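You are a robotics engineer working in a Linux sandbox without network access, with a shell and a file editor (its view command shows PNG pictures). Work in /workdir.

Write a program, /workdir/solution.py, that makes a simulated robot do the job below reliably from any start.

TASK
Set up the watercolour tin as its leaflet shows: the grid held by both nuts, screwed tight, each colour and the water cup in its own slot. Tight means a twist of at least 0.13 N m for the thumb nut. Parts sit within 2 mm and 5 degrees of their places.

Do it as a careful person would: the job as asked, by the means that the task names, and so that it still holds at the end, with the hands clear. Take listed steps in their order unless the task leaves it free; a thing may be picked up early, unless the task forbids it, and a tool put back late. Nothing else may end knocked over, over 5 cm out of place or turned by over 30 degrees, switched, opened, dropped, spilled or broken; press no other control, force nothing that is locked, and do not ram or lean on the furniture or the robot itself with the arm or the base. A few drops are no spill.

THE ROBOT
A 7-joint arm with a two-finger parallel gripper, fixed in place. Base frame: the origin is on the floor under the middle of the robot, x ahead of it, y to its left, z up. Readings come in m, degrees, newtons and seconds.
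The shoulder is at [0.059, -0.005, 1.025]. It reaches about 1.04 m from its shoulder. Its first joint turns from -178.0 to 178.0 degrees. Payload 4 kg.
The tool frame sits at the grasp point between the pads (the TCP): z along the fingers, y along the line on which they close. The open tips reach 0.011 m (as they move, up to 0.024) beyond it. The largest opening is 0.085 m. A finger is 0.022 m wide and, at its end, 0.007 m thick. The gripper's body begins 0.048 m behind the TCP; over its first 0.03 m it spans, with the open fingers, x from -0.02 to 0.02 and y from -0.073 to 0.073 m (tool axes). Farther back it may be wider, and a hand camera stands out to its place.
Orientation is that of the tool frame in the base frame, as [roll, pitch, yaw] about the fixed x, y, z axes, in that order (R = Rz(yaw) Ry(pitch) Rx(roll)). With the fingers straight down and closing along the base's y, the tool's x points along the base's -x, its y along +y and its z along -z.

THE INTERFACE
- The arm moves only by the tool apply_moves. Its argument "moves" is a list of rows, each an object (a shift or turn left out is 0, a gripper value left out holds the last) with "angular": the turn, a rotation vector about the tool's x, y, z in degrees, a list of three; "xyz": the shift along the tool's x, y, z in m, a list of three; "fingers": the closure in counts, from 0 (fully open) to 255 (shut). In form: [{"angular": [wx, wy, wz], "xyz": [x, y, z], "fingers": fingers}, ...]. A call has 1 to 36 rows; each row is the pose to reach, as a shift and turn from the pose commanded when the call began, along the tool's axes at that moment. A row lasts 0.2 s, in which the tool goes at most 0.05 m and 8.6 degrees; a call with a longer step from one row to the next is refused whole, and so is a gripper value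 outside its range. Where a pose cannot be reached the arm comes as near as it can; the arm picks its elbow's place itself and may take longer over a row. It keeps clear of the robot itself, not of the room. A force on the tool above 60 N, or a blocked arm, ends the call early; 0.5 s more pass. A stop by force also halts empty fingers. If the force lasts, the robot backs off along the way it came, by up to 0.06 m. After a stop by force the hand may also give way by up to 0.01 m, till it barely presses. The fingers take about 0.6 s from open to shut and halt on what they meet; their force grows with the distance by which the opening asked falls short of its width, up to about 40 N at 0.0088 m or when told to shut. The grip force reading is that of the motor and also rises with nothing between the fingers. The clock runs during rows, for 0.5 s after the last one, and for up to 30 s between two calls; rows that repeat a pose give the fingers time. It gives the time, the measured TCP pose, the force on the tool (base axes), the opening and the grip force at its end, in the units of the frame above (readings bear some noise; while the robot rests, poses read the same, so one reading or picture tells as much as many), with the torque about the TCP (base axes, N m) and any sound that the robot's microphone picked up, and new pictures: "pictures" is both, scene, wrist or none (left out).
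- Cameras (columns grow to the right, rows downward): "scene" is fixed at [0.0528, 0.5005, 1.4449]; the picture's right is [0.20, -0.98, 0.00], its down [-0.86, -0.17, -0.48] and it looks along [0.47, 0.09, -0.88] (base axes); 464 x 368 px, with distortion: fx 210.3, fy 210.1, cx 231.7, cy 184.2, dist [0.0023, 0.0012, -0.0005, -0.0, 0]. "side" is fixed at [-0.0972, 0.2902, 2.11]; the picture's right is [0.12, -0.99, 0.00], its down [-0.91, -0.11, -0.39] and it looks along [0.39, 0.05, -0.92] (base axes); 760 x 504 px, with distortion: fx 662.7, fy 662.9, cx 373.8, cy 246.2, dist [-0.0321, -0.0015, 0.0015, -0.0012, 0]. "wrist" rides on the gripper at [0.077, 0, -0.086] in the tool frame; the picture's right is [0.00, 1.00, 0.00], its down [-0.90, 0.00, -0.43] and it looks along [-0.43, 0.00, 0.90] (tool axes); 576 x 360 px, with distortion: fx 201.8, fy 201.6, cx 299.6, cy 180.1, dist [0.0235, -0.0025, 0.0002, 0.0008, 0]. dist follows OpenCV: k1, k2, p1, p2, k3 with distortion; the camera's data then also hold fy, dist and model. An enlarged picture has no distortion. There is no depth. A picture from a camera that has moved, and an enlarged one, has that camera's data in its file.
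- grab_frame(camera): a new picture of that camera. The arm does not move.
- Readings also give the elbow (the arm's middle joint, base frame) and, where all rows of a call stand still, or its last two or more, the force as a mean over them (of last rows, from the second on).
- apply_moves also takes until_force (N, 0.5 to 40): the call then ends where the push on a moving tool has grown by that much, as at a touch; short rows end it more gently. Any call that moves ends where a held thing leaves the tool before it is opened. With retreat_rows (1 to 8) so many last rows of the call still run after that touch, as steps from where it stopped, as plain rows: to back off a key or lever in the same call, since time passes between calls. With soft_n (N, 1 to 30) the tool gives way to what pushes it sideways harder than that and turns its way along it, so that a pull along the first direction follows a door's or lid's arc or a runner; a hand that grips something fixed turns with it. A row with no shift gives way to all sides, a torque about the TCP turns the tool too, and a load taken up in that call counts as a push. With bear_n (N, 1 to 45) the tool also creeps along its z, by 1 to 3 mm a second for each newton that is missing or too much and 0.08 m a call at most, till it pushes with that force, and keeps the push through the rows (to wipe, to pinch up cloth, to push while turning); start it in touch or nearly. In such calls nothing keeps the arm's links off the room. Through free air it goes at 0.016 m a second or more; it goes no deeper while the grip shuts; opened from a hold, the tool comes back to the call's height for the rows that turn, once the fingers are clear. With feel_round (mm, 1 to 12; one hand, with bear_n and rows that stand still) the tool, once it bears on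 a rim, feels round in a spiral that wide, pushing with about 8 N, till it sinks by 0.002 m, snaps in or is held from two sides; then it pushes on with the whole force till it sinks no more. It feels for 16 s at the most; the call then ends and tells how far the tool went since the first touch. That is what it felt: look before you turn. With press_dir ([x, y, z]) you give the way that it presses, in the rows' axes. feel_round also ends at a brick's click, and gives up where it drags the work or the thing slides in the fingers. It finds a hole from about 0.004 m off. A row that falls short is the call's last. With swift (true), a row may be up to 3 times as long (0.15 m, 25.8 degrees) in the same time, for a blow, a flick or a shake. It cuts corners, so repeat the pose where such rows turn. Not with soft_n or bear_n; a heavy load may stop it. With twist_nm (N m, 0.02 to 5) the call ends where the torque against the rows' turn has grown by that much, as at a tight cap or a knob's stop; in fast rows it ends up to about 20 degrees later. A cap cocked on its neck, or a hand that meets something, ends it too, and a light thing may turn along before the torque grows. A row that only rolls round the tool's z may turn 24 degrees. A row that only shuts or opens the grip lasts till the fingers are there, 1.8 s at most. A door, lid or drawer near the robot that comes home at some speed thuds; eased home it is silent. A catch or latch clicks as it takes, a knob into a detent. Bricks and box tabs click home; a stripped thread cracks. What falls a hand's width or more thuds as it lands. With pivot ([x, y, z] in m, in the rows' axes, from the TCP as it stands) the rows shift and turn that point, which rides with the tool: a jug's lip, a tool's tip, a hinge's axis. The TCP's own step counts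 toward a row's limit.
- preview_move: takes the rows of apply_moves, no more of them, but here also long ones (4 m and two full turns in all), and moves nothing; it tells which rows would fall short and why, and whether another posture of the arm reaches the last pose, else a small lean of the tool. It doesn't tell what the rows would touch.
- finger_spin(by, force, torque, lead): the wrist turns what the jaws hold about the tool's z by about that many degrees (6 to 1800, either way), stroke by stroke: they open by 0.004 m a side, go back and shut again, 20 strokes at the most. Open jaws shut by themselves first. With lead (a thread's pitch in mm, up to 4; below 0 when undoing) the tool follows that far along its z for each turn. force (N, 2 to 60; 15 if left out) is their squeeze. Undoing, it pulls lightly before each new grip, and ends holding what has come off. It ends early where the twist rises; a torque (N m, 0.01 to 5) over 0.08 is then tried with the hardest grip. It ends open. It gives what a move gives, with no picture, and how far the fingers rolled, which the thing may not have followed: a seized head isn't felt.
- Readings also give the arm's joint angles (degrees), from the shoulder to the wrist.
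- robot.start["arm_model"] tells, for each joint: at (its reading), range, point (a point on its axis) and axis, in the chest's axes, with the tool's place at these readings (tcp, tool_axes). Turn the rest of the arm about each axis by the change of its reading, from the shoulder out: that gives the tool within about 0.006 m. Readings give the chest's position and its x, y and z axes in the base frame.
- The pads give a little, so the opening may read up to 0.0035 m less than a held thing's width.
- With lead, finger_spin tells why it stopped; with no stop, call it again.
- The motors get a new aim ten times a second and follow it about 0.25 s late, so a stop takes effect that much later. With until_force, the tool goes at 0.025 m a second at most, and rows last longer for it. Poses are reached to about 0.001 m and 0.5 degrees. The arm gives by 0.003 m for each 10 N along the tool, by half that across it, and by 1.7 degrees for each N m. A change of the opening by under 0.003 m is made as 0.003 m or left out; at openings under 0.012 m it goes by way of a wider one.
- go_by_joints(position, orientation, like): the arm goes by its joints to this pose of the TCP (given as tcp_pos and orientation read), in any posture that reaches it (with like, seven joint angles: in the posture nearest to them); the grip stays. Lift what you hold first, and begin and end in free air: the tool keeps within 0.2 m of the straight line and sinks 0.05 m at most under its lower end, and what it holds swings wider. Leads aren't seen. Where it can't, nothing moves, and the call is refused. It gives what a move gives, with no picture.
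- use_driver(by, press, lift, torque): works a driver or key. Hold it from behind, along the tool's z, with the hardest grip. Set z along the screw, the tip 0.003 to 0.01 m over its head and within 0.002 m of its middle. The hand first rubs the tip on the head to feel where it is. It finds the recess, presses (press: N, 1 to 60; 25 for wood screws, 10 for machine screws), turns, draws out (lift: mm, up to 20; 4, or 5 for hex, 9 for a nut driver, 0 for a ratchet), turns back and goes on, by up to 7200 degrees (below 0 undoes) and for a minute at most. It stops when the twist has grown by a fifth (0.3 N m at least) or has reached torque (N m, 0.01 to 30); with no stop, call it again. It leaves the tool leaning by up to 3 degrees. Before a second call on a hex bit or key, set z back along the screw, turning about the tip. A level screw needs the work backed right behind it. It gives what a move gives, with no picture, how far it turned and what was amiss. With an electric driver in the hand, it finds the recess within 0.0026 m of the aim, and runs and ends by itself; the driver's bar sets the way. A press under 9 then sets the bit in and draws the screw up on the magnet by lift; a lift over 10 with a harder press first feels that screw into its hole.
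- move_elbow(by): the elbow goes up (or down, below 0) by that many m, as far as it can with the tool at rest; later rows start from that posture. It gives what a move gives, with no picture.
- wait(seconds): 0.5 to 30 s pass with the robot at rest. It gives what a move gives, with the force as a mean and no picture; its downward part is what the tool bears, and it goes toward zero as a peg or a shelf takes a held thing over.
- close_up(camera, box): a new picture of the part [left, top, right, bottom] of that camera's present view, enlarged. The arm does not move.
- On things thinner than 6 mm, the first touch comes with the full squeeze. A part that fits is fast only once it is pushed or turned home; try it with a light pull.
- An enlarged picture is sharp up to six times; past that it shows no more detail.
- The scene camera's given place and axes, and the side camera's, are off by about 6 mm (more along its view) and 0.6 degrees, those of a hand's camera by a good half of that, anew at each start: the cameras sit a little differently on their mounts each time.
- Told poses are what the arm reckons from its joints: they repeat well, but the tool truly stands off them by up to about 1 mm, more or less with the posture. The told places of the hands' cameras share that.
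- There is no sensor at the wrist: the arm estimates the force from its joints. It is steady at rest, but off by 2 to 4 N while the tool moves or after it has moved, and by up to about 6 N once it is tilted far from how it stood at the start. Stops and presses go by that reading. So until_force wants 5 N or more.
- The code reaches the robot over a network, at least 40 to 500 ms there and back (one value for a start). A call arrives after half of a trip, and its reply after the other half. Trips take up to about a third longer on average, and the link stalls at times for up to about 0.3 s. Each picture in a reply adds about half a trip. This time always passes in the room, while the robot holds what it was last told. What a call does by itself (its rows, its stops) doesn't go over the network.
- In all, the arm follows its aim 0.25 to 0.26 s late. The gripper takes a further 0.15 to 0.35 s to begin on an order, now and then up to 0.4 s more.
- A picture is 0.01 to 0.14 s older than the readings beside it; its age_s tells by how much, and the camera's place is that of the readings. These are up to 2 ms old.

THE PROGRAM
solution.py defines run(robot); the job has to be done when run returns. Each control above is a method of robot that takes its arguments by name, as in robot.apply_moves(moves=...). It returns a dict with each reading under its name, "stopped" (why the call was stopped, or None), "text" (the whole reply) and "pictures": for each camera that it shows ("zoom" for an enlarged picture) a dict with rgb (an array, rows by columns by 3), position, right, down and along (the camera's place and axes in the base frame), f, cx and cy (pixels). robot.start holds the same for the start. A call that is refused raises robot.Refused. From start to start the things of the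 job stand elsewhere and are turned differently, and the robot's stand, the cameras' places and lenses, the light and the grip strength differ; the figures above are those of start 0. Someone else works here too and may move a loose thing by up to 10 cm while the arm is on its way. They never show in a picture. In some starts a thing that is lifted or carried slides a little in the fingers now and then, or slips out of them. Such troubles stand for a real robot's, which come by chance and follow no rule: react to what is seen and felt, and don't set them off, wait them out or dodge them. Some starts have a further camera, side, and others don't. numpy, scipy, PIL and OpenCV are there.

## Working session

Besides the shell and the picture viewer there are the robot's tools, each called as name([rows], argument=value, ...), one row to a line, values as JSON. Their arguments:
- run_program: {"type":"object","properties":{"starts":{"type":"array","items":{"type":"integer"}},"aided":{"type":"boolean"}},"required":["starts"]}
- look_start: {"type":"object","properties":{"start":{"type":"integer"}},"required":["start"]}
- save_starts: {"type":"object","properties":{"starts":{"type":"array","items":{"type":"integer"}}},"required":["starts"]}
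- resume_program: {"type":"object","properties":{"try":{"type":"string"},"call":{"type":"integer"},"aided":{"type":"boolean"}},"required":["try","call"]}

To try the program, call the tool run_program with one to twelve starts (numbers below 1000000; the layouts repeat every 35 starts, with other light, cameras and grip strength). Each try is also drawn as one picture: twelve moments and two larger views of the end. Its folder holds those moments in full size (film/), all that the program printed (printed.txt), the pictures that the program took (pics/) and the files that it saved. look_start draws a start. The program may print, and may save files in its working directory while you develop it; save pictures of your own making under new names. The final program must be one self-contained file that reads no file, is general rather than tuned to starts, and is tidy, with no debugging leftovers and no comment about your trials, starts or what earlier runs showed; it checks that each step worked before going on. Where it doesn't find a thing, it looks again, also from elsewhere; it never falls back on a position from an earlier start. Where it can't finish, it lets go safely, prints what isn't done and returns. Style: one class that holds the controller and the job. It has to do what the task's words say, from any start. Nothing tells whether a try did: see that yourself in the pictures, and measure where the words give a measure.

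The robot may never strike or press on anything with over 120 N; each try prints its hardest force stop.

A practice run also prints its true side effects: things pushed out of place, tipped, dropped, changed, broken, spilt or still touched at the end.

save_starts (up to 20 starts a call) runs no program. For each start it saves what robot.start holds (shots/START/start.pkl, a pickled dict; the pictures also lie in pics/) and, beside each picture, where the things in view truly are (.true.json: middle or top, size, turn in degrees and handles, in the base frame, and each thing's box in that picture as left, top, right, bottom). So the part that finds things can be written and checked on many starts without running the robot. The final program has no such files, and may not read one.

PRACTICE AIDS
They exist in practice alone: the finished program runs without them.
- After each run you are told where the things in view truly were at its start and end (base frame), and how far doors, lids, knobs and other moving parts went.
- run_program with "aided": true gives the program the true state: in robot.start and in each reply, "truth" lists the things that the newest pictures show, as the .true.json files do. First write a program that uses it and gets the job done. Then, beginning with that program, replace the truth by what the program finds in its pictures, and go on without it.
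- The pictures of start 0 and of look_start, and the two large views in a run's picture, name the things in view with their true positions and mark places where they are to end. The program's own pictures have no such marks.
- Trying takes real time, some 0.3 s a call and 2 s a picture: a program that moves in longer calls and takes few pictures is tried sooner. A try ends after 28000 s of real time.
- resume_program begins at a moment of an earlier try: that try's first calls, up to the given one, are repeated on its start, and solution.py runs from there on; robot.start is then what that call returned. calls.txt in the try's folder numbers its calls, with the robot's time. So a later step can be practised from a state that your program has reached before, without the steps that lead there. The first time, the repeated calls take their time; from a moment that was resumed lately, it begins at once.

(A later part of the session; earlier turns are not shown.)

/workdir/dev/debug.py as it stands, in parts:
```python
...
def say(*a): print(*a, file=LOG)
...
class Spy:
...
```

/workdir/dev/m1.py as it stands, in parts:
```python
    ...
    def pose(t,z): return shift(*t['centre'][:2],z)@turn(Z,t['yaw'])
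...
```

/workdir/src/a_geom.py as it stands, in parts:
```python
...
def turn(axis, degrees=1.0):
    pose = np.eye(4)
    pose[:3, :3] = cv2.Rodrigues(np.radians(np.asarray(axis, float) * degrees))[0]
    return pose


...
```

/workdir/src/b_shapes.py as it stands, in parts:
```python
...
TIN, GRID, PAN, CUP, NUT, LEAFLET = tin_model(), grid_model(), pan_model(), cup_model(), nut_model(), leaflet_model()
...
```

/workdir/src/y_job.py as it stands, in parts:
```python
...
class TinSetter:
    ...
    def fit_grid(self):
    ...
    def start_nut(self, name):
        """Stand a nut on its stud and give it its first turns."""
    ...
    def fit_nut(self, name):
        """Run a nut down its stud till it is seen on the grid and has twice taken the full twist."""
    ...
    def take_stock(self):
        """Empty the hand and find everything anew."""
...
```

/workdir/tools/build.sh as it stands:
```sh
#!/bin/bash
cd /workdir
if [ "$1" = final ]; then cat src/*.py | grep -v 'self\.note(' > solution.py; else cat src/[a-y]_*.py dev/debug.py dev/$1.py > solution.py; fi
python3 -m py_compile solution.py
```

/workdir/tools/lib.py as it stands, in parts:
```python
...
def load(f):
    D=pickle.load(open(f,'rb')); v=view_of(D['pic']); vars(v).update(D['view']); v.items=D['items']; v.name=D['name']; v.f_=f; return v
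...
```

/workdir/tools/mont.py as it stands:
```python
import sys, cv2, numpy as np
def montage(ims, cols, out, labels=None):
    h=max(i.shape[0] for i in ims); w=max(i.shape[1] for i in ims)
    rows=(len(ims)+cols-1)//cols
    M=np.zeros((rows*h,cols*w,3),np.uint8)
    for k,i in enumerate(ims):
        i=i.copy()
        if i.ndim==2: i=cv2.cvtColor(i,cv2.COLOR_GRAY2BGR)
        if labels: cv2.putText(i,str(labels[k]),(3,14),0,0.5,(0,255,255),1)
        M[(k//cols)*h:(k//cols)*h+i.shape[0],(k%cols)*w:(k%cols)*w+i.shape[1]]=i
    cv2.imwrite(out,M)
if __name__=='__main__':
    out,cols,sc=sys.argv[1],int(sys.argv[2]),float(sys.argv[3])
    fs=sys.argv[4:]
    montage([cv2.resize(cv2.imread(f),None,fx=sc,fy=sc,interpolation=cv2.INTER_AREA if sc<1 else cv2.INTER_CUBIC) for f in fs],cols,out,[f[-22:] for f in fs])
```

```bash
cd /workdir && cat src/g_search.py src/z_run.py; sed -n 262,276p src/y_job.py; cat tools/lib.py
```

```text
# ---------------------------------------------------------------- finding the large things

PLAN_STEP = 0.002


def light_rectangles(view):
    """Light four-cornered patches, as they would lie a metre below the camera: middle, length, width and heading."""
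    light = view.levels[..., 3]
    for level in np.linspace(0.45, 0.92, 8) * np.percentile(light, 99.8):
        for contour in cv2.findContours((light > level).astype(np.uint8), cv2.RETR_LIST, cv2.CHAIN_APPROX_NONE)[0]:
            if cv2.contourArea(contour) > 250:
                outline = ground_point(view, contour[:, 0], view.pose[2, 3] - 1)[:, :2].astype(np.float32)
                middle, (length, width), yaw = cv2.minAreaRect(outline)
                if cv2.contourArea(outline) > 0.85 * length * width:
                    yield np.array(middle), max(length, width), min(length, width), yaw + 90 * (width > length)


def facing(pose, shoulder):
    """Of the two ways to read a symmetric thing's pose, the one whose y leads away from the robot."""
    return pose if pose[:3, 1] @ (pose[:3, 3] - shoulder) > 0 else pose @ turn(Z, 180)


def find_tin(view, shoulder):
    """The tin's pose from its white floor and dark rim, or None."""
    eye, best = view.pose[:3, 3], (0.6, None)
    for middle, length, width, yaw in light_rectangles(view):
        scale = 0.414 / (length + width)
        point = eye + scale * (np.r_[middle, eye[2] - 1] - eye) - FLOOR * Z
        if 1.7 < length / width < 2.2 and np.linalg.norm(point - shoulder) < 1.1:
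            pose = refined(view, TIN, placed(turn(Z, yaw), point), (8, 6, 4, 2), view.hand, (15, 15, 15, 0.01, 0.01, 4))
            best = max(best, (agreement(view, TIN, pose, view.hand), facing(pose, shoulder)), key=lambda b: b[0])
    return best[1]


def plan_of(view, frame):
    """The picture as seen from straight above on the level of a frame, and the plan's middle cell."""
    xs, ys = np.meshgrid(np.arange(-350, 351), np.arange(-180, 181))
    uv = shown_at(view, mapped(frame, np.dstack([xs, ys, 0 * xs]) * PLAN_STEP))
    return sampled(view.rgb, uv) * in_picture(view, uv)[..., None]


def best_match(plan, frame, patches, yaws):
    """Where a pattern of weighted rectangles (x, y, length, width, weight) fits a plan best: pose and score."""
    best, half = (-np.inf, None), int(max(np.hypot(*patch[2:4]) for patch in patches) / 2 / PLAN_STEP) + 5
    for yaw in yaws:
        pattern = np.zeros((2 * half + 1, 2 * half + 1), np.float32)
        for x, y, length, width, weight in patches:
            outline = mapped(turn(Z, yaw), np.array([(1, 1, 0), (1, -1, 0), (-1, -1, 0), (-1, 1, 0)]) * (length / 2, width / 2, 0) + (x, y, 0))
            cv2.fillConvexPoly(pattern, np.rint((outline[:, :2] / PLAN_STEP + half) * 16).astype(np.int32), weight, shift=4)
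        pattern /= np.where(pattern > 0, pattern[pattern > 0].sum(), -pattern[pattern < 0].sum())
        _, score, _, cell = cv2.minMaxLoc(cv2.filter2D(plan.astype(np.float32), -1, pattern, borderType=cv2.BORDER_CONSTANT))
        offset = (np.array(cell) - np.array(plan.shape[::-1]) // 2) * PLAN_STEP
        best = max(best, (score, frame @ shift(*offset) @ turn(Z, yaw)), key=lambda b: b[0])
    return best[1], best[0]


def tint(rgb):
    """Colour without brightness: red against blue, and green against the two."""
    red, green, blue = np.moveaxis(np.log(np.asarray(rgb) + 8), -1, 0)
    return np.stack([red - blue, 2 * green - red - blue], axis=-1)


def woodiness(rgb, white):
    warmth = tint(rgb / white * white.mean())[..., 0]
    return np.clip((warmth - 0.15) / 0.15, 0, 1) * np.clip((1.2 - warmth) / 0.2, 0, 1) * (rgb.max(-1) > 40)


def find_grid(view, tin):
    """The grid's pose from the pattern of its slots, or None."""
    frame = raised(tin, BOARD + PLATE)
    light = np.log(plan_of(view, frame).min(2) + 10)
    steps = np.clip(np.hypot(*np.gradient(light)) / 0.04, 0, 1)
    patches = [(0, 0, 0.255, 0.127, 1), (0, 0, 0.245, 0.117, -1)]
    for x, y in SLOTS.values():
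        patches += [(x, y, 0.027, 0.041, 1), (x, y, 0.017, 0.031, -1)]
    pose, _ = best_match(steps, frame, patches, range(-90, 90, 3))
    pose = refined(view, GRID, raised(pose, -PLATE), (6, 5, 4, 3, 2), view.hand, (8, 8, 12, 5, 5, 4))
    return pose if agreement(view, GRID, pose, view.hand) > 0.5 else None


def find_boards(view, tin):
    """The two boards, as blocks."""
    frame = raised(tin, BOARD)
    wood, boards = woodiness(plan_of(view, frame), view.white), []
    for length, width in BOARD_SIZES:
        patches = [(0, 0, length + 0.03, width + 0.03, -1), (0, 0, length, width, 1)]
        pose, score = best_match(wood, frame, patches, range(-40, 41, 2))
        if score > 0.3:
            edges = Rec(edges=rectangle_edges(0 * Z, (length, width), (30, 30)), solids=[])
            pose = refined(view, edges, pose, (4, 3, 2), view.hand, LEVEL)
            boards.append(block(raised(pose, -BOARD / 2), (length, width, BOARD)))
            outline = mapped(inverse(frame) @ pose, [(length * a, width * b, 0) for a, b in ((0.5, 0.5), (0.5, -0.5), (-0.5, -0.5), (-0.5, 0.5))])
            cv2.fillConvexPoly(wood, np.rint(outline[:, :2] / PLAN_STEP + (350, 180)).astype(np.int32), 0)
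    return boards


def find_leaflet(view, tin):
    """The pose of the leaflet's foot: a long step from the table to white card behind the tin."""
    light = np.log(plan_of(view, tin).min(2) + 10)
    step = np.clip(np.roll(light, -2, axis=0) - np.roll(light, 2, axis=0), 0, 0.15) / 0.15
    step[:180 + int(0.085 / PLAN_STEP)] = 0
    pose, score = best_match(step, tin, [(0, -0.02, 0.42, 0.03, -1), (0, 0, 0.42, 0.003, 1)], range(-40, 41))
    return pose if score > 0.35 else None


# ---------------------------------------------------------------- spotting small things

def covered(view, solids):
    """A mask of where blocks show in a picture."""
    mask = np.zeros(view.rgb.shape[:2], np.uint8)
    for solid in solids:
        points = mapped(inverse(view.pose) @ solid.pose, np.array(list(itertools.product((1, -1), repeat=3))) * solid.half)
        outline = np.clip(pixels(view, points), -3000, 3000).astype(np.int32)
        cv2.fillConvexPoly(mask, cv2.convexHull(outline), 1)
    return mask > 0


def oddness(view, table, wood, scale, known):
    """How much each pixel (0 to 1) differs from table and wood, by its tint or by being white."""
    colour, (first, second) = tint(view.rgb), tint(np.array([table, wood]))
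    share = np.clip((colour - first) @ (second - first) / np.sum((second - first) ** 2), 0, 1.25)
    coloured = np.linalg.norm(colour - first - share[..., None] * (second - first), axis=2)
    light = view.levels[..., 3]
    usual = np.percentile(light[~known], 70)
    around = cv2.medianBlur(np.where(known, usual, light).astype(np.uint8), int(30 * scale) * 2 + 1) + 1.0
    odd = np.maximum((coloured - 0.15) / 0.15, (light / np.maximum(around, 0.85 * usual) - 1.22) / 0.15)
    return np.clip(odd, 0, 1) * (around > 0.5 * usual)


def changes(view, frame, earlier, scale):
    """How much each pixel (0 to 1) differs from an earlier picture of what lies round a frame."""
    uv = np.dstack(np.meshgrid(np.arange(view.rgb.shape[1]), np.arange(view.rgb.shape[0])))
    points = mapped(earlier.frame @ inverse(frame), ground_point(view, uv, frame[2, 3] + PLATE))
    now, before = np.log(view.rgb + 10), np.log(sampled(earlier.rgb, shown_at(earlier, points)) + 10)
    before += np.median(now - before)
    slack = np.ones((int(1.5 * scale) * 2 + 1,) * 2)
    excess = np.maximum(now - cv2.dilate(before, slack), cv2.erode(before, slack) - now).max(2)
    return np.clip((excess - 0.05) / 0.07, 0, 1)


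def spots(odd, scale):
    """Pixels where something small stands out, the clearest first; scale is in pixels per mm."""
    odd, window = odd.astype(np.float32), np.ones((int(9 * scale) * 2 + 1,) * 2)
    odd = (odd + cv2.morphologyEx(cv2.dilate(odd, np.ones((3, 3))), cv2.MORPH_CLOSE, window)) / 2
    peaks = cv2.GaussianBlur(odd, (0, 0), 10 * scale) - 1.1 * cv2.GaussianBlur(odd, (0, 0), 28 * scale)
    rows, columns = np.nonzero((peaks > 0.1) & (peaks >= cv2.dilate(peaks, window)))
    return np.c_[columns, rows][np.argsort(-peaks[rows, columns])]


def ground_colours(view, tin):
    """The colours of the table and of the boards."""
    plan = plan_of(view, tin)[130:230, 100:600].reshape(-1, 3)
    wooden = woodiness(plan, view.white) > 0.5
    plain = ~wooden & (plan.max(1) > 0.25 * view.white.max()) & (plan.min(1) < 0.62 * view.white.min())
    return np.median(plan[plain], axis=0), np.median(plan[wooden], axis=0)


# ---------------------------------------------------------------- the camera's seat on the hand

def calibration_scene(views, tips, tin, values):
    mount, tin = nudged(np.eye(4), values[:6]), nudged(tin, values[6:])
    sights = [(v, TIN, tin, v.hand) for v in views] + [(v, fingertip_model(v.gap), v.tool, []) for v in tips]
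    return [(Rec(**{**vars(v), "pose": v.pose @ mount}), *rest) for v, *rest in sights]


def calibration(views, tips, tin):
    """Corrections to the camera's and the tin's pose, from views of the tin and of the fingertips, and their worst score."""
    spread = (5, 5, 4, 1, 1, 1, 10, 10, 10, 0.01, 0.01, 3)
    values = adjust(lambda v: calibration_scene(views, [], tin, v), spread, (10, 8, 6, 4, 3, 2, 1.5, 1))
    values = adjust(lambda v: calibration_scene(views, tips, tin, v), spread, (4, 3, 3, 2, 1.5, 1, 0.7, 0.5), values)
    return values, min(agreement(*sight) for sight in calibration_scene(views, tips, tin, values))


def run(robot):
    TinSetter(robot).work()
        return sighting

    def record(self, sighting):
        """Add a part to the loose ones, unless it is a poor second sight of a known part or of a slot."""
        middle = sighting.pose[:3, 3]
        for name, place in PLACES.items():
            offset = np.linalg.norm((mapped(self.grid, place.pose[:3, 3]) - middle)[:2])
            if offset < 0.005 and (name in self.placed or sighting.pose[2, 2] < -0.9):
                return
        rivals = [p for p in self.parts if np.linalg.norm((p.pose[:3, 3] - middle)[:2]) < 0.017]
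        if sighting.score > max([LIKELY] + [p.score for p in rivals]):
            self.parts = [p for p in self.parts if all(p is not rival for rival in rivals)] + [sighting]

    def choose(self, name):
        """The loose part that belongs in a place. The pans share out the colours among them."""
import sys, glob, pickle, os
for _f in sorted(glob.glob('/workdir/src/[a-y]_*.py')): exec(compile(open(_f).read(),_f,'exec'))
sys.path.insert(0,'/workdir/tools'); from mont import montage
def draw(view,items,scale=1):
    im=cv2.resize(np.clip(view.rgb,0,255).astype('u1')[...,::-1].copy(),None,fx=scale,fy=scale,interpolation=cv2.INTER_CUBIC)
    for model,pose,bl in items:
        p,uv,n,s=visible_edges(view,model,pose,bl)
        for (u,v),sg in zip(uv,s): cv2.circle(im,(int(((u+.5)*scale-.5)*16),int(((v+.5)*scale-.5)*16)),20,[(255,0,255),(0,0,255),(0,255,0)][int(sg)],-1,cv2.LINE_AA,4)
    return im
def tool_of(l):
    T=shift(*l['p']); T[:3,:3]=l['R']; return T
def thing(tr,name,k=0): return [t for t in tr if t['name']==name][k]
np.set_printoptions(precision=2,suppress=True,linewidth=200)
TRUTH=pickle.load(open('/workdir/view/truth.pkl','rb'))
def load(f):
    D=pickle.load(open(f,'rb')); v=view_of(D['pic']); vars(v).update(D['view']); v.items=D['items']; v.name=D['name']; v.f_=f; return v
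def views(d,name): return [load(f[:f.rindex('/')+5]+'.pkl') for f in sorted(glob.glob(f'{d}/v???_{name}.jpg'))]
def layout(d): return int(d.split('start')[1].split('/')[0])%35
```

```bash
cd /workdir && for k in 8 13 17 4; do echo == $k; grep -B3 -A1 '!!!' runs/017_start$k/log.txt | cut -c1-210; done
```

```text
== 8
223 803s done pink pan
225 808s observe pan score 0.94 tilt 0 moved [ 0.42  0.57 -0.69] low 740.0 [0.33 0.19 0.47] v073
228 816s pinch pan final cost 0 open 0.036 gap 0.0159 f 0 lean/roll [0. 0. 0.] 90.0 err [ 0.47  0.08  0.4  -0.03 -0.01 -0.12]
230 820s trouble !!! purple pan the fingers missed the pan | None
232 824s map boards 2 [('tin', 0.84), ('grid', 0.45), ('leaflet', 0.66)] v074
== 13
144 613s done yellow pan
146 618s observe pan score 0.92 tilt 1 moved [ 0.99  0.44 -0.81] low 739.2 [0.75 0.4  0.14] v056
149 625s pinch pan final cost 0 open 0.036 gap 0.0160 f 0 lean/roll [1. 0. 0.] 16.0 err [-0.43 -0.12  0.06 -0.    0.09  0.29]
151 629s trouble !!! orange pan the fingers missed the pan | None
153 633s map boards 2 [('tin', 0.89), ('grid', 0.45), ('leaflet', 0.65)] v057
== 17
96 338s placed left nut score 0.91 [-0.45 -1.03 -0.11  0.39  1.6   0.06] v043
96 338s done left nut
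98 341s observe nut score 0.80 tilt 90 moved [0.64 0.43 0.11] low 740.1  v044
101 347s trouble !!! right nut the fingers met something above the nut | None
103 350s map boards 2 [('tin', 0.83), ('grid', 0.46), ('leaflet', 0.51)] v045
--
153 460s spin ['fingers rolled: 210.0', 'strokes: 2', 'stopped: the grip shut on nothing'] the grip shut on nothing
157 465s grid score 0.72 40 change [-0.1  -0.1   0.24 -0.    0.    0.03] v070
157 465s placed right nut score 0.03 [-0.14  0.41 -0.51 -0.28 -0.71  0.01] v071
157 465s trouble !!! right nut the right nut is not on its stud | None
159 468s map boards 2 [('tin', 0.82), ('grid', 0.45), ('leaflet', 0.58)] v072
--
246 771s done right nut
248 775s observe pan score 0.92 tilt 2 moved [ 0.25 -0.08  0.53] low 741.3 [0.68 0.57 0.21] v106
251 782s pinch pan transfer cost 127 open 0.036 gap 0.0220 f 38 lean/roll [45.  2.  0.] 69.0 err [-0.04  0.03  0.06 -0.    0.05  0.07]
253 786s trouble !!! yellow pan the pan slipped out of the fingers | stopped in row 10: the held thing left the tool; the commanded pose is now the measured one
255 790s map boards 2 [('tin', 0.81), ('grid', 0.37), ('leaflet', 0.61)] v107
== 4
37 65s sighting pan score 0.91 tilt 1 [629.6  161.32 756.57] [0.47 0.33 0.27] v022
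39 77s fit grid [0.96] v023
42 83s pinch grid final cost 0 open 0.018 gap 0.0038 f 22 lean/roll [ 0. -0.  0.] 49.0 err [ 0.54 -0.08 -0.11  0.06 -0.03 -0.17]
44 87s trouble !!! grid the grid slipped out of the fingers | stopped in row 9: the held thing left the tool; the commanded pose is now the measured one
46 92s map boards 2 [('tin', 0.73), ('grid', 0.97), ('leaflet', 0.7)] v024
--
84 159s grid score 0.79 434 change [-0.09 -0.03 -0.19 -0.   -0.   -0.34] v048
84 159s done grid
86 162s observe nut score 0.05 tilt 57 moved [13.87  3.2   5.02] low 739.8  v049
86 162s trouble !!! left nut the nut is not where it was | None
88 167s map boards 2 [('tin', 0.9), ('grid', 0.54), ('leaflet', 0.69)] v050
--
174 541s done left nut
176 545s observe nut score 0.97 tilt 1 moved [ 0.44 -0.24 -0.44] low 740.0  v087
179 552s pinch nut final cost 0 open 0.036 gap 0.0205 f 15 lean/roll [ 0. -1.  0.] -60.0 err [ 0.06  0.3  -0.21 -0.04 -0.23  0.01]
180 554s trouble !!! right nut the nut slipped out of the fingers | stopped in row 5: the held thing left the tool; the commanded pose is now the measured one
182 557s map boards 2 [('tin', 0.89), ('grid', 0.51), ('leaflet', 0.64)] v088
```

```bash
cd /workdir && grep -h "pinch" runs/01[67]_start*/log.txt | awk '{print $4,$5,$9,$11,$13}' | sort | uniq -c | awk '{printf "%s | ", $0} END {print ""}' | sed 's/  */ /g' | cut -c1-3000
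```

```text
 1 cup final 0.036 0.0218 25 | 1 cup final 0.036 0.0219 22 | 1 cup final 0.036 0.0220 23 | 1 cup final 0.036 0.0220 31 | 1 cup final 0.036 0.0220 36 | 1 cup final 0.036 0.0220 38 | 1 cup final 0.036 0.0221 24 | 1 cup transfer 0.064 0.0499 24 | 1 cup transfer 0.064 0.0500 36 | 1 cup transfer 0.064 0.0500 39 | 1 grid final 0.018 0.0038 21 | 1 grid final 0.018 0.0038 22 | 1 grid final 0.018 0.0039 24 | 1 grid final 0.018 0.0040 34 | 1 grid final 0.018 0.0040 36 | 1 grid final 0.018 0.0040 37 | 1 grid final 0.018 0.0041 35 | 1 grid final 0.018 0.0041 36 | 1 grid final 0.018 0.0041 39 | 1 grid final 0.018 0.0042 36 | 1 nut final 0.036 0.0203 24 | 1 nut final 0.036 0.0204 17 | 1 nut final 0.036 0.0204 23 | 1 nut final 0.036 0.0205 14 | 1 nut final 0.036 0.0205 15 | 1 nut final 0.036 0.0205 19 | 2 nut final 0.036 0.0205 26 | 1 nut final 0.036 0.0215 32 | 2 nut final 0.036 0.0216 15 | 2 nut final 0.036 0.0216 22 | 1 nut final 0.036 0.0216 31 | 1 nut final 0.036 0.0217 31 | 1 nut final 0.036 0.0218 24 | 1 nut final 0.036 0.0218 25 | 1 nut final 0.036 0.0220 36 | 1 nut final 0.036 0.0220 38 | 1 nut final 0.036 0.0221 24 | 1 nut transfer 0.036 0.0205 19 | 3 nut transfer 0.036 0.0205 23 | 1 nut transfer 0.036 0.0211 31 | 2 pan final 0.027 0.0220 22 | 2 pan final 0.027 0.0220 23 | 1 pan final 0.036 0.0159 0 | 1 pan final 0.036 0.0160 0 | 1 pan final 0.036 0.0218 24 | 8 pan final 0.036 0.0218 25 | 8 pan final 0.036 0.0219 22 | 2 pan final 0.036 0.0219 23 | 6 pan final 0.036 0.0220 23 | 4 pan final 0.036 0.0220 24 | 1 pan final 0.036 0.0220 35 | 9 pan final 0.036 0.0220 36 | 5 pan final 0.036 0.0220 37 | 9 pan final 0.036 0.0220 38 | 6 pan final 0.036 0.0220 39 | 9 pan final 0.036 0.0221 24 | 1 pan final 0.036 0.0221 25 | 1 pan final 0.036 0.0226 26 | 1 pan transfer 0.036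 0.0219 22 | 1 pan transfer 0.036 0.0220 24 | 1 pan transfer 0.036 0.0220 36 | 2 pan transfer 0.036 0.0220 38 | 2 pan transfer 0.036 0.0220 39 | 1 pan transfer 0.036 0.0224 24 | 1 pan transfer 0.036 0.0225 37 | 1 pan transfer 0.050 0.0359 22 | 1 pan transfer 0.050 0.0359 23 | 1 pan transfer 0.050 0.0360 22 | 1 pan transfer 0.050 0.0360 24 | 3 pan transfer 0.050 0.0360 35 | 1 pan transfer 0.050 0.0365 22 | 1 pan transfer 0.050 0.0366 25 | 4 pan transfer 0.053 0.0387 21 | 2 pan transfer 0.053 0.0387 22 | 
```

```bash
cd /workdir && ls runs/017_start8 | grep -v "^v[0-9]"; python3 - <<'E'
import pickle
T=pickle.load(open('view/truth.pkl','rb'))
for k in (8,17,28):
    for t in T[k]:
        if 'nut' in t['name']: print(k,t)
E
for k in 8 17; do grep "nut" runs/017_start$k/log.txt | grep "pinch\|observe\|set_down\|done" | cut -c1-150; done
```

```text
calls.txt
film
film.png
log.txt
moves.txt
pics
printed.txt
solution.py
8 {'name': 'thumb nut', 'centre': [0.16, 0.506, 0.75], 'size': [0.022, 0.022, 0.014], 'yaw': -35.0, 'tilt': 90, 'foot_top_z': [0.736, 0.765], 'box': [297, 354, 311, 369]}
8 {'name': 'thumb nut', 'centre': [0.255, 0.41, 0.747], 'size': [0.022, 0.022, 0.014], 'yaw': 34.0, 'tilt': 0, 'foot_top_z': [0.74, 0.754], 'box': [354, 304, 366, 318]}
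17 {'name': 'thumb nut', 'centre': [0.173, 0.421, 0.75], 'size': [0.022, 0.022, 0.014], 'yaw': -38.0, 'tilt': 90, 'foot_top_z': [0.736, 0.765], 'box': [222, 245, 235, 255]}
17 {'name': 'thumb nut', 'centre': [0.306, 0.26, 0.747], 'size': [0.022, 0.022, 0.014], 'yaw': 141.0, 'tilt': 0, 'foot_top_z': [0.74, 0.754], 'box': [322, 290, 334, 304]}
28 {'name': 'thumb nut', 'centre': [0.118, 0.463, 0.75], 'size': [0.022, 0.022, 0.014], 'yaw': -45.0, 'tilt': 90, 'foot_top_z': [0.736, 0.765], 'box': [127, 202, 141, 215]}
28 {'name': 'thumb nut', 'centre': [0.254, 0.293, 0.747], 'size': [0.022, 0.022, 0.014], 'yaw': -130.0, 'tilt': 0, 'foot_top_z': [0.74, 0.754], 'box': [214, 261, 228, 274]}
56 122s observe nut score 0.92 tilt 1 moved [-1.08  1.03 -1.58] low 739.6  v030
59 131s pinch nut final cost 0 open 0.036 gap 0.0216 f 22 lean/roll [ 0. -1.  0.] -65.0 err [-0.14  0.45 -0.03 -0.28 -0.07 -0.07]
91 365s done left nut
93 369s observe nut score 0.89 tilt 90 moved [-1.07  1.59 -1.59] low 739.7  v041
95 377s observe nut score 0.90 tilt 90 moved [1.18 0.07 0.04] low 739.6  v042
97 383s observe nut score 0.90 tilt 90 moved [-0.92 -0.18 -0.01] low 739.8  v043
100 391s pinch nut transfer cost 133 open 0.036 gap 0.0205 f 19 lean/roll [ 37. -26.   0.] -25.0 err [ 0.08 -0.73  0.46 -0.04 -0.2  -0.37]
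106 405s set_down nut tilt 20 low 749.5
108 408s observe nut score 0.94 tilt 0 moved [-0.36  1.19  0.15] low 746.5  v044
111 416s pinch nut final cost 0 open 0.036 gap 0.0205 f 19 lean/roll [-0. -0.  0.] 45.0 err [-0.27  0.41  0.42  0.15  0.22  0.14]
145 644s done right nut
56 104s observe nut score 0.79 tilt 90 moved [-1.59  1.4  -0.92] low 740.1  v031
58 108s observe nut score 0.93 tilt 1 moved [ 0.95  1.04 -3.46] low 740.2  v032
60 111s observe nut score 0.96 tilt 1 moved [ 0.07  0.35 -0.1 ] low 740.1  v033
63 118s pinch nut final cost 0 open 0.036 gap 0.0220 f 38 lean/roll [ 0. -1.  0.] -38.0 err [ 0.1  -0.28 -0.21  0.1   0.25 -0.07]
96 338s done left nut
98 341s observe nut score 0.80 tilt 90 moved [0.64 0.43 0.11] low 740.1  v044
126 388s observe nut score 0.56 tilt 75 moved [ 0.39 -1.55  0.84] low 740.8  v063
128 394s observe nut score 0.57 tilt 69 moved [2.02 4.31 2.13] low 742.6  v064
130 397s observe nut score 0.75 tilt 88 moved [ 0.63 -1.91 -3.09] low 740.9  v065
132 400s observe nut score 0.79 tilt 90 moved [-0.62 -1.21 -0.67] low 740.6  v066
135 406s pinch nut transfer cost 114 open 0.036 gap 0.0205 f 23 lean/roll [-20.  15.   0.] -23.0 err [-0.11  0.46  0.06  0.01 -0.1  -0.18]
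141 419s set_down nut tilt 10 low 752.4
143 422s observe nut score 0.93 tilt 1 moved [-0.73 -2.43  0.19] low 748.0  v067
146 429s pinch nut final cost 0 open 0.036 gap 0.0205 f 26 lean/roll [-0.  1.  0.] -6.0 err [ 0.15  0.21 -0.45  0.18  0.02 -0.04]
188 507s observe nut score 0.89 tilt 90 moved [ 0.64 -1.98 -6.74] low 742.6  v093
191 514s pinch nut transfer cost 210 open 0.036 gap 0.0205 f 23 lean/roll [-4.  4.  0.] 9.0 err [ 0.32 -0.48  0.78  0.09 -0.   -0.01]
197 524s set_down nut tilt 90 low 747.9
199 528s observe nut score 0.85 tilt 90 moved [-0.15  2.32  0.12] low 748.0  v094
202 534s pinch nut transfer cost 133 open 0.036 gap 0.0205 f 23 lean/roll [ 50. -22.   0.] -0.0 err [-0.49 -0.31  0.2  -0.2   0.   -0.08]
208 546s set_down nut tilt 10 low 751.4
210 549s observe nut score 0.93 tilt 1 moved [ 0.23 -0.05  0.25] low 748.1  v095
213 555s pinch nut final cost 0 open 0.036 gap 0.0205 f 26 lean/roll [-0. -0.  0.] 2.0 err [ 0.27 -0.21 -0.52 -0.34  0.03 -0.09]
246 771s done right nut
```

```bash
cd /workdir && awk '$1>=143 && $1<=158' runs/017_start17/log.txt | cut -c1-220; awk '$1>=213 && $1<=246' runs/017_start17/log.txt | cut -c1-220; grep -n "" runs/017_start17/moves.txt | awk -F'[: ]' '$2>=147 && $2<=154' | cut -c1-330; grep -n "" runs/017_start17/moves.txt | awk -F'[: ]' '$2>=99 && $2<=101' | cut -c1-330
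```

```text
143 422s observe nut score 0.93 tilt 1 moved [-0.73 -2.43  0.19] low 748.0  v067
146 429s pinch nut final cost 0 open 0.036 gap 0.0205 f 26 lean/roll [-0.  1.  0.] -6.0 err [ 0.15  0.21 -0.45  0.18  0.02 -0.04]
150 435s hold score 0.98 pos [-0.42 -0.04 21.  ] change [-0.26 -0.04 -0.33] [ 0.14 -0.24  0.  ] v068
150 435s grid score 0.67 54 change [ 0.81  0.15 -0.34  0.    0.   -0.09] v069
151 437s error [-0.24  0.31  9.41 -0.05  0.06 22.19] F [-0.4, 1.0, 0.4] 
152 438s error [ 0.04  0.17  6.71 -0.05  0.06 22.19] F [0.4, -1.2, 3.0] stopped
153 460s spin ['fingers rolled: 210.0', 'strokes: 2', 'stopped: the grip shut on nothing'] the grip shut on nothing
157 465s grid score 0.72 40 change [-0.1  -0.1   0.24 -0.    0.    0.03] v070
157 465s placed right nut score 0.03 [-0.14  0.41 -0.51 -0.28 -0.71  0.01] v071
157 465s trouble !!! right nut the right nut is not on its stud | None
213 555s pinch nut final cost 0 open 0.036 gap 0.0205 f 26 lean/roll [-0. -0.  0.] 2.0 err [ 0.27 -0.21 -0.52 -0.34  0.03 -0.09]
217 560s hold score 0.98 pos [-0.43 -0.09 21.19] change [-0.15 -0.09 -0.2 ] [0.84 0.31 0.  ] v096
217 560s grid score 0.63 54 change [ 0.5   0.51 -0.38  0.    0.   -0.17] v097
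218 562s error [-0.16 -0.84  8.73  0.61  0.64 20.56] F [-0.5, 0.4, 0.9] 
219 564s error [ 0.3   0.19  4.83  0.69  0.52 20.56] F [-1.2, 0.3, 2.2] stopped
220 612s spin ['fingers rolled: 720.0', 'strokes: 5'] None
224 621s grid score 0.72 44 change [ 0.59  0.48 -0.16 -0.   -0.    0.16] v098
224 621s placed right nut score 0.93 [ 0.04 -1.15  2.83 -0.76  0.69 -0.12] v099
227 687s spin ['fingers rolled: 930.0', 'strokes: 6'] None
232 697s grid score 0.78 40 change [-0.4   0.35  0.32 -0.   -0.   -0.09] v100
232 697s placed right nut score 0.92 [-0.03 -1.2   0.23 -0.43  0.79 -0.02] v101
235 744s spin ['fingers rolled: 513.0', 'strokes: 5', 'stopped: the twist at the wrist rose to the torque asked for'] the twist at the wrist rose to the torque asked for
239 750s grid score 0.74 44 change [-0.12 -0.37 -0.29  0.    0.   -0.05] v102
239 750s placed right nut score 0.90 [-0.06 -0.48 -0.33  0.51  1.28  0.32] v103
242 767s spin ['fingers rolled: 23.0', 'strokes: 2', 'stopped: the twist at the wrist rose to the torque asked for'] the twist at the wrist rose to the torque asked for
246 771s grid score 0.70 45 change [-0.23 -0.24  0.06 -0.   -0.   -0.07] v104
246 771s placed right nut score 0.93 [-0.14 -0.64 -0.58  0.33  1.75  0.19] v105
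246 771s done right nut
86:147 apply_moves 5 [ -0.35  -0.52 -50.  ]  {} | t 430.5 [0.2224, 0.5271, 0.8267] [-179.4, 0.4, 67.6] F [0.0, 1.5, -1.6] T [-0.14, -0.04, -0.07] gap 0.0205 25.9 q [ 43  62 -63  79  55  72 -42]  []
87:148 apply_moves 14 [-124.67  369.9    -0.15]  {} | t 433.9 [0.5164, 0.2706, 0.8246] [179.8, 0.2, 44.6] F [1.2, 2.0, -0.3] T [-0.39, 0.2, 0.01] gap 0.0205 25.7 q [  0  60 -62  84  55  69 -26]  []
88:149 apply_moves 4 [ 0.59  0.06 21.75]  {} | t 435.4 [0.5163, 0.2709, 0.8027] [-179.8, 0.0, 45.1] F [2.2, 0.1, 1.1] T [-0.19, 0.31, 0.05] gap 0.0205 26.3 q [  0  62 -61  86  56  67 -26]  []
89:151 apply_moves 3 [ 0.6   1.32 15.51]  {} | t 437.0 [0.5176, 0.2708, 0.7876] [179.9, -0.2, 44.6] F [-0.4, 1.0, 0.4] T [-0.26, -0.11, 0.0] gap 0.0205 25.9 q [  1  62 -59  86  57  65 -27]  []
90:152 apply_moves 4 [-0.27  0.26  7.41]  {'until_force': 6} | t 438.4 [0.5177, 0.2705, 0.7849] [179.9, -0.2, 44.6] F [0.4, -1.2, 3.0] T [0.01, 0.07, 0.02] gap 0.0205 26.6 q [  1  62 -59  86  57  65 -27] stopped in row 4: the force on the tool changed by as much as was asked; the commanded pose now lies on the row's line, as far
91:153 finger_spin    {'by': 720, 'force': 15, 'torque': 0.22, 'lead': 1.0} | t 460.2 [0.5178, 0.2704, 0.7827] [180.0, 0.3, 14.6] F [-0.9, 1.9, 2.9] T [-0.27, -0.16, 0.15] gap 0.0 31.7 q [ 19  49 -20  87  20  48 -31] the grip shut on nothing ['fingers rolled: 210.0', 'strokes: 2', 'stopped: the grip shut on nothing']
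92:154 apply_moves 5 [ -0.   0. -25.]  {} | t 461.9 [0.5175, 0.2701, 0.8077] [180.0, 0.2, 14.6] F [-1.0, 0.9, 2.4] T [-0.02, -0.29, -0.05] gap 0.0 31.6 q [ 19  47 -20  86  19  51 -30]  []
61:99 apply_moves 4 [ 0.81  0.24 24.11] 148 {} | t 342.9 [0.1869, 0.438, 0.7966] [-180.0, 24.9, 51.4] F [0.5, 0.6, 1.0] T [-0.09, -0.03, -0.1] gap 0.0346 0.0 q [ 63  54 -12  76   1  74 -21]  []
62:100 apply_moves 8 [ 0.19 -0.07 29.77]  {'until_force': 8} | t 345.3 [0.1809, 0.4308, 0.7751] [179.9, 24.9, 51.3] F [2.1, 1.1, 4.0] T [-0.21, 0.08, -0.23] gap 0.0346 0.1 q [ 63  55 -12  79   1  70 -21] stopped in row 8: the force on the tool changed by as much as was asked; the commanded pose now lies on the row's line, as far
63:101 apply_moves 5 [  0.   0. -55.]  {} | t 347.0 [0.1959, 0.4494, 0.8249] [-180.0, 24.9, 51.3] F [0.5, 0.5, 1.2] T [-0.11, -0.04, -0.12] gap 0.0346 0.1 q [ 62  53 -12  72   1  79 -21]  []
```

```bash
cd /workdir && ls runs/017_start17/*map.jpg | head -3; python3 tools/mont.py view/m1.png 2 1.0 runs/017_start17/v044_observe.jpg runs/017_start17/v001_map.jpg runs/017_start17/v005_map.jpg runs/017_start17/v045_map.jpg runs/017_start17/v066_observe.jpg 2>&1 | tail -1; grep -h -B1 "spin .*rolled: \(720\|210\)" runs/01[67]_start*/log.txt | grep error | cut -c1-120
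```

```text
runs/017_start17/v005_map.jpg
runs/017_start17/v045_map.jpg
runs/017_start17/v072_map.jpg

64 118s error [-0.26  0.23  6.01  0.61 -0.4  14.8 ] F [0.3, -2.2, 5.8] 
101 362s error [-0.29  0.33  5.44 -0.9   0.61 44.22] F [-0.7, -1.9, 0.8] stopped
65 133s error [ 0.25  0.36  6.31  1.2  -0.59 53.25] F [0.5, 1.4, 0.2] stopped
103 371s error [ 0.03  0.27  5.5   0.16  0.43 45.68] F [1.4, -1.1, 4.7] 
69 127s error [-0.24 -0.36  5.33 -0.84  1.15 81.16] F [1.3, 1.9, 2.4] stopped
152 438s error [ 0.04  0.17  6.71 -0.05  0.06 22.19] F [0.4, -1.2, 3.0] stopped
219 564s error [ 0.3   0.19  4.83  0.69  0.52 20.56] F [-1.2, 0.3, 2.2] stopped
64 111s error [-0.25 -0.07  5.65  0.8  -0.83 51.06] F [-1.9, -0.5, 1.6] stopped
102 339s error [ 0.47 -0.52  5.09  0.48 -0.3  16.72] F [-1.3, 0.7, 5.4] 
75 139s error [ 0.19  0.08  5.75  0.07  0.   51.96] F [-0.1, -0.9, 5.3] 
116 376s error [ 0.29  0.3   5.24 -0.71 -0.4  33.12] F [0.0, 1.2, 0.9] stopped
112 207s error [ 0.34  0.33  5.77  0.12 -0.15 39.03] F [1.5, 2.9, 2.0] stopped
120 224s error [ 0.42 -0.77  6.2   0.05  0.93 83.18] F [-1.6, -0.7, 1.7] stopped
213 610s error [-0.31  0.23  5.34 -0.43  1.06 58.06] F [-1.2, -0.2, 2.6] stopped
65 142s error [ -0.11   0.15   5.81  -1.16  -1.22 -86.62] F [-0.9, -0.5, 1.6] stopped
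117 428s error [ -0.09  -0.16   5.06   0.5   -0.65 -32.32] F [-1.4, 1.0, 0.3] stopped
66 116s error [-0.06 -0.07  5.8  -0.67 -0.39 49.65] F [-1.1, -1.8, 2.3] stopped
104 345s error [ 0.52 -0.37  5.34 -0.08 -0.44 51.92] F [-0.5, -1.4, 0.6] stopped
```

View /workdir/view/m1.png

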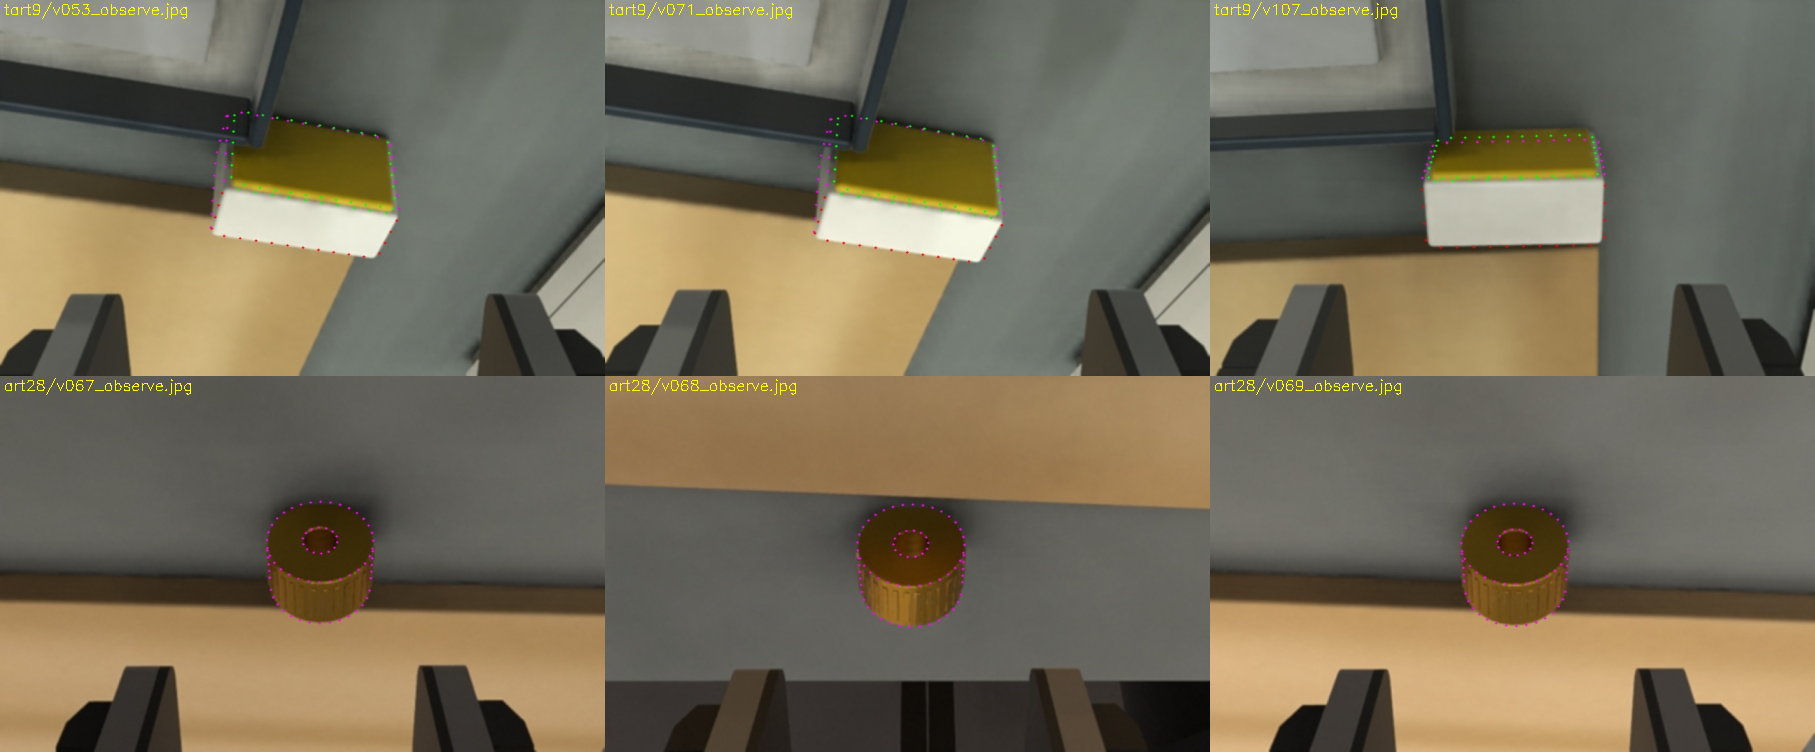

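```bash
cd /workdir && python3 tools/mont.py view/m1.png 3 0.7 runs/017_start17/v044_observe.jpg runs/017_start17/v005_map.jpg runs/017_start17/v066_observe.jpg runs/017_start17/v068_hold.jpg runs/017_start17/v071_placed.jpg runs/017_start17/v093_observe.jpg
```

```text
(no output)
```

View /workdir/view/m1.png

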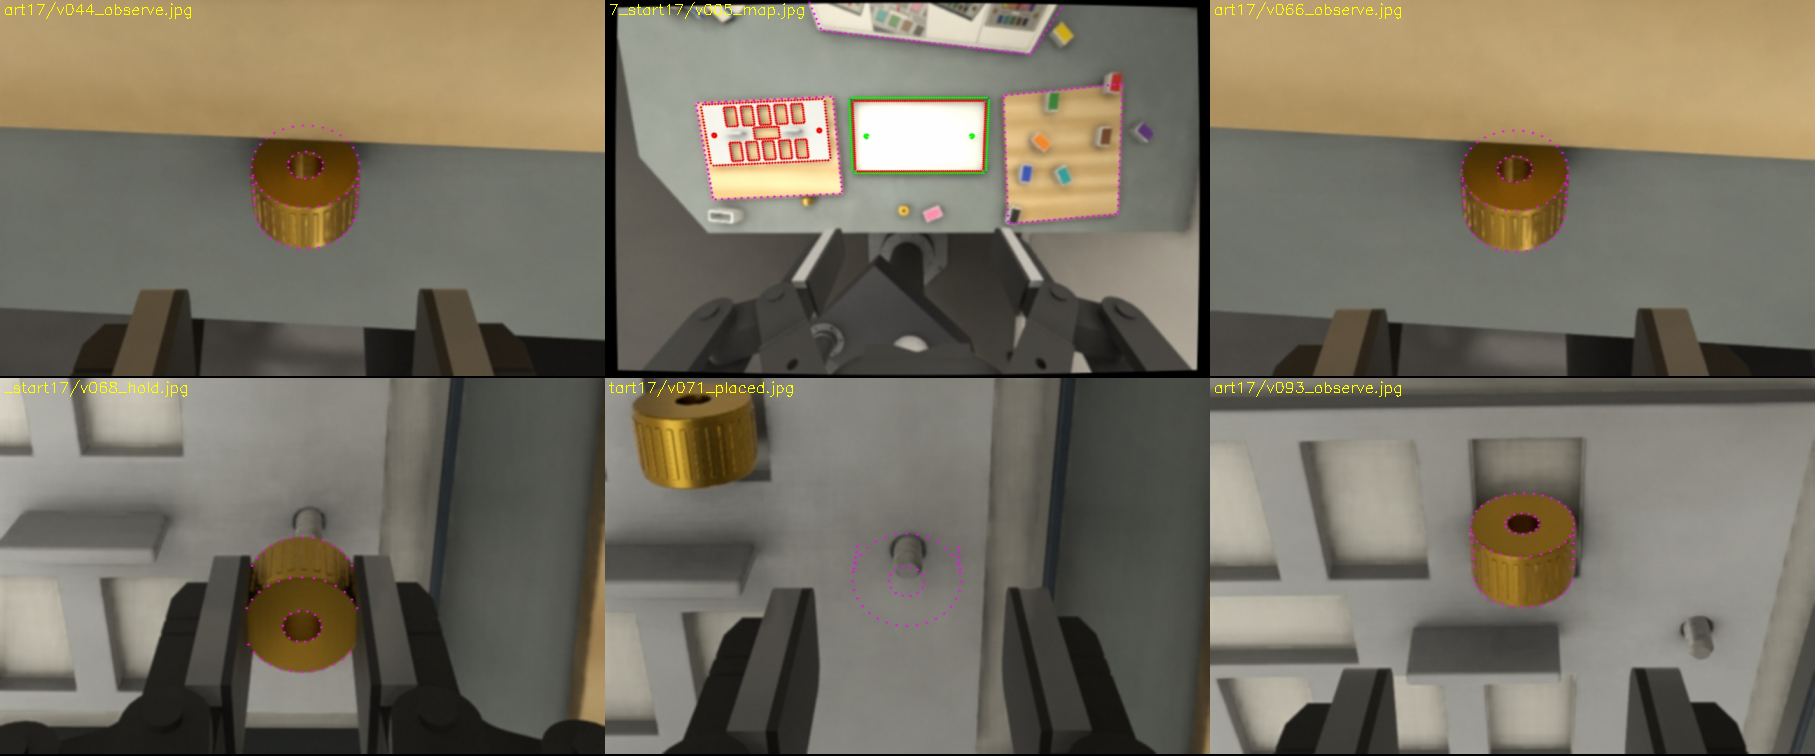

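```bash
cd /workdir && cat > dev/m4.py <<'E'
class Exp(Dev):
    def sight(self, view, point, ground, models=(PAN, CUP, NUT), guess=None):
        s = super().sight(view, point, ground, models, guess)
        if s.model is NUT and abs(s.pose[2, 2]) < 0.6:
            sign = 1 if (self.robot.start['pictures']['wrist']['f'] * 1000) % 2 < 1 else -1
            if s.pose[:3, 2] @ self.tin[:3, 1] * sign < 0: s.pose = s.pose @ turn(X, 180)
        return s
    def choose(self, name):
        if not getattr(self, 'mine', None):
            self.mine = True
            self.parts = [p for p in self.parts if p.model is not NUT or abs(p.pose[2, 2]) < 0.6]
        return super().choose(name)
    def tell(self):
        tr = self.robot.grab_frame(camera='wrist').get('truth') or []
        say('TRUTH', [(t['centre'], t['tilt'], t['yaw']) for t in tr if 'nut' in t['name']])
def run(robot):
    j = Exp(Spy(robot)); j.take_stock(); j.tell(); j.fit_grid(); j.done.add('grid')
    try:
        j.start_nut('left nut'); j.tell()
        j.fit_nut('left nut'); print('ok')
    except Trouble as t: print(t)
    j.tell()
E
tools/build.sh m4
```

```text
(no output)
```

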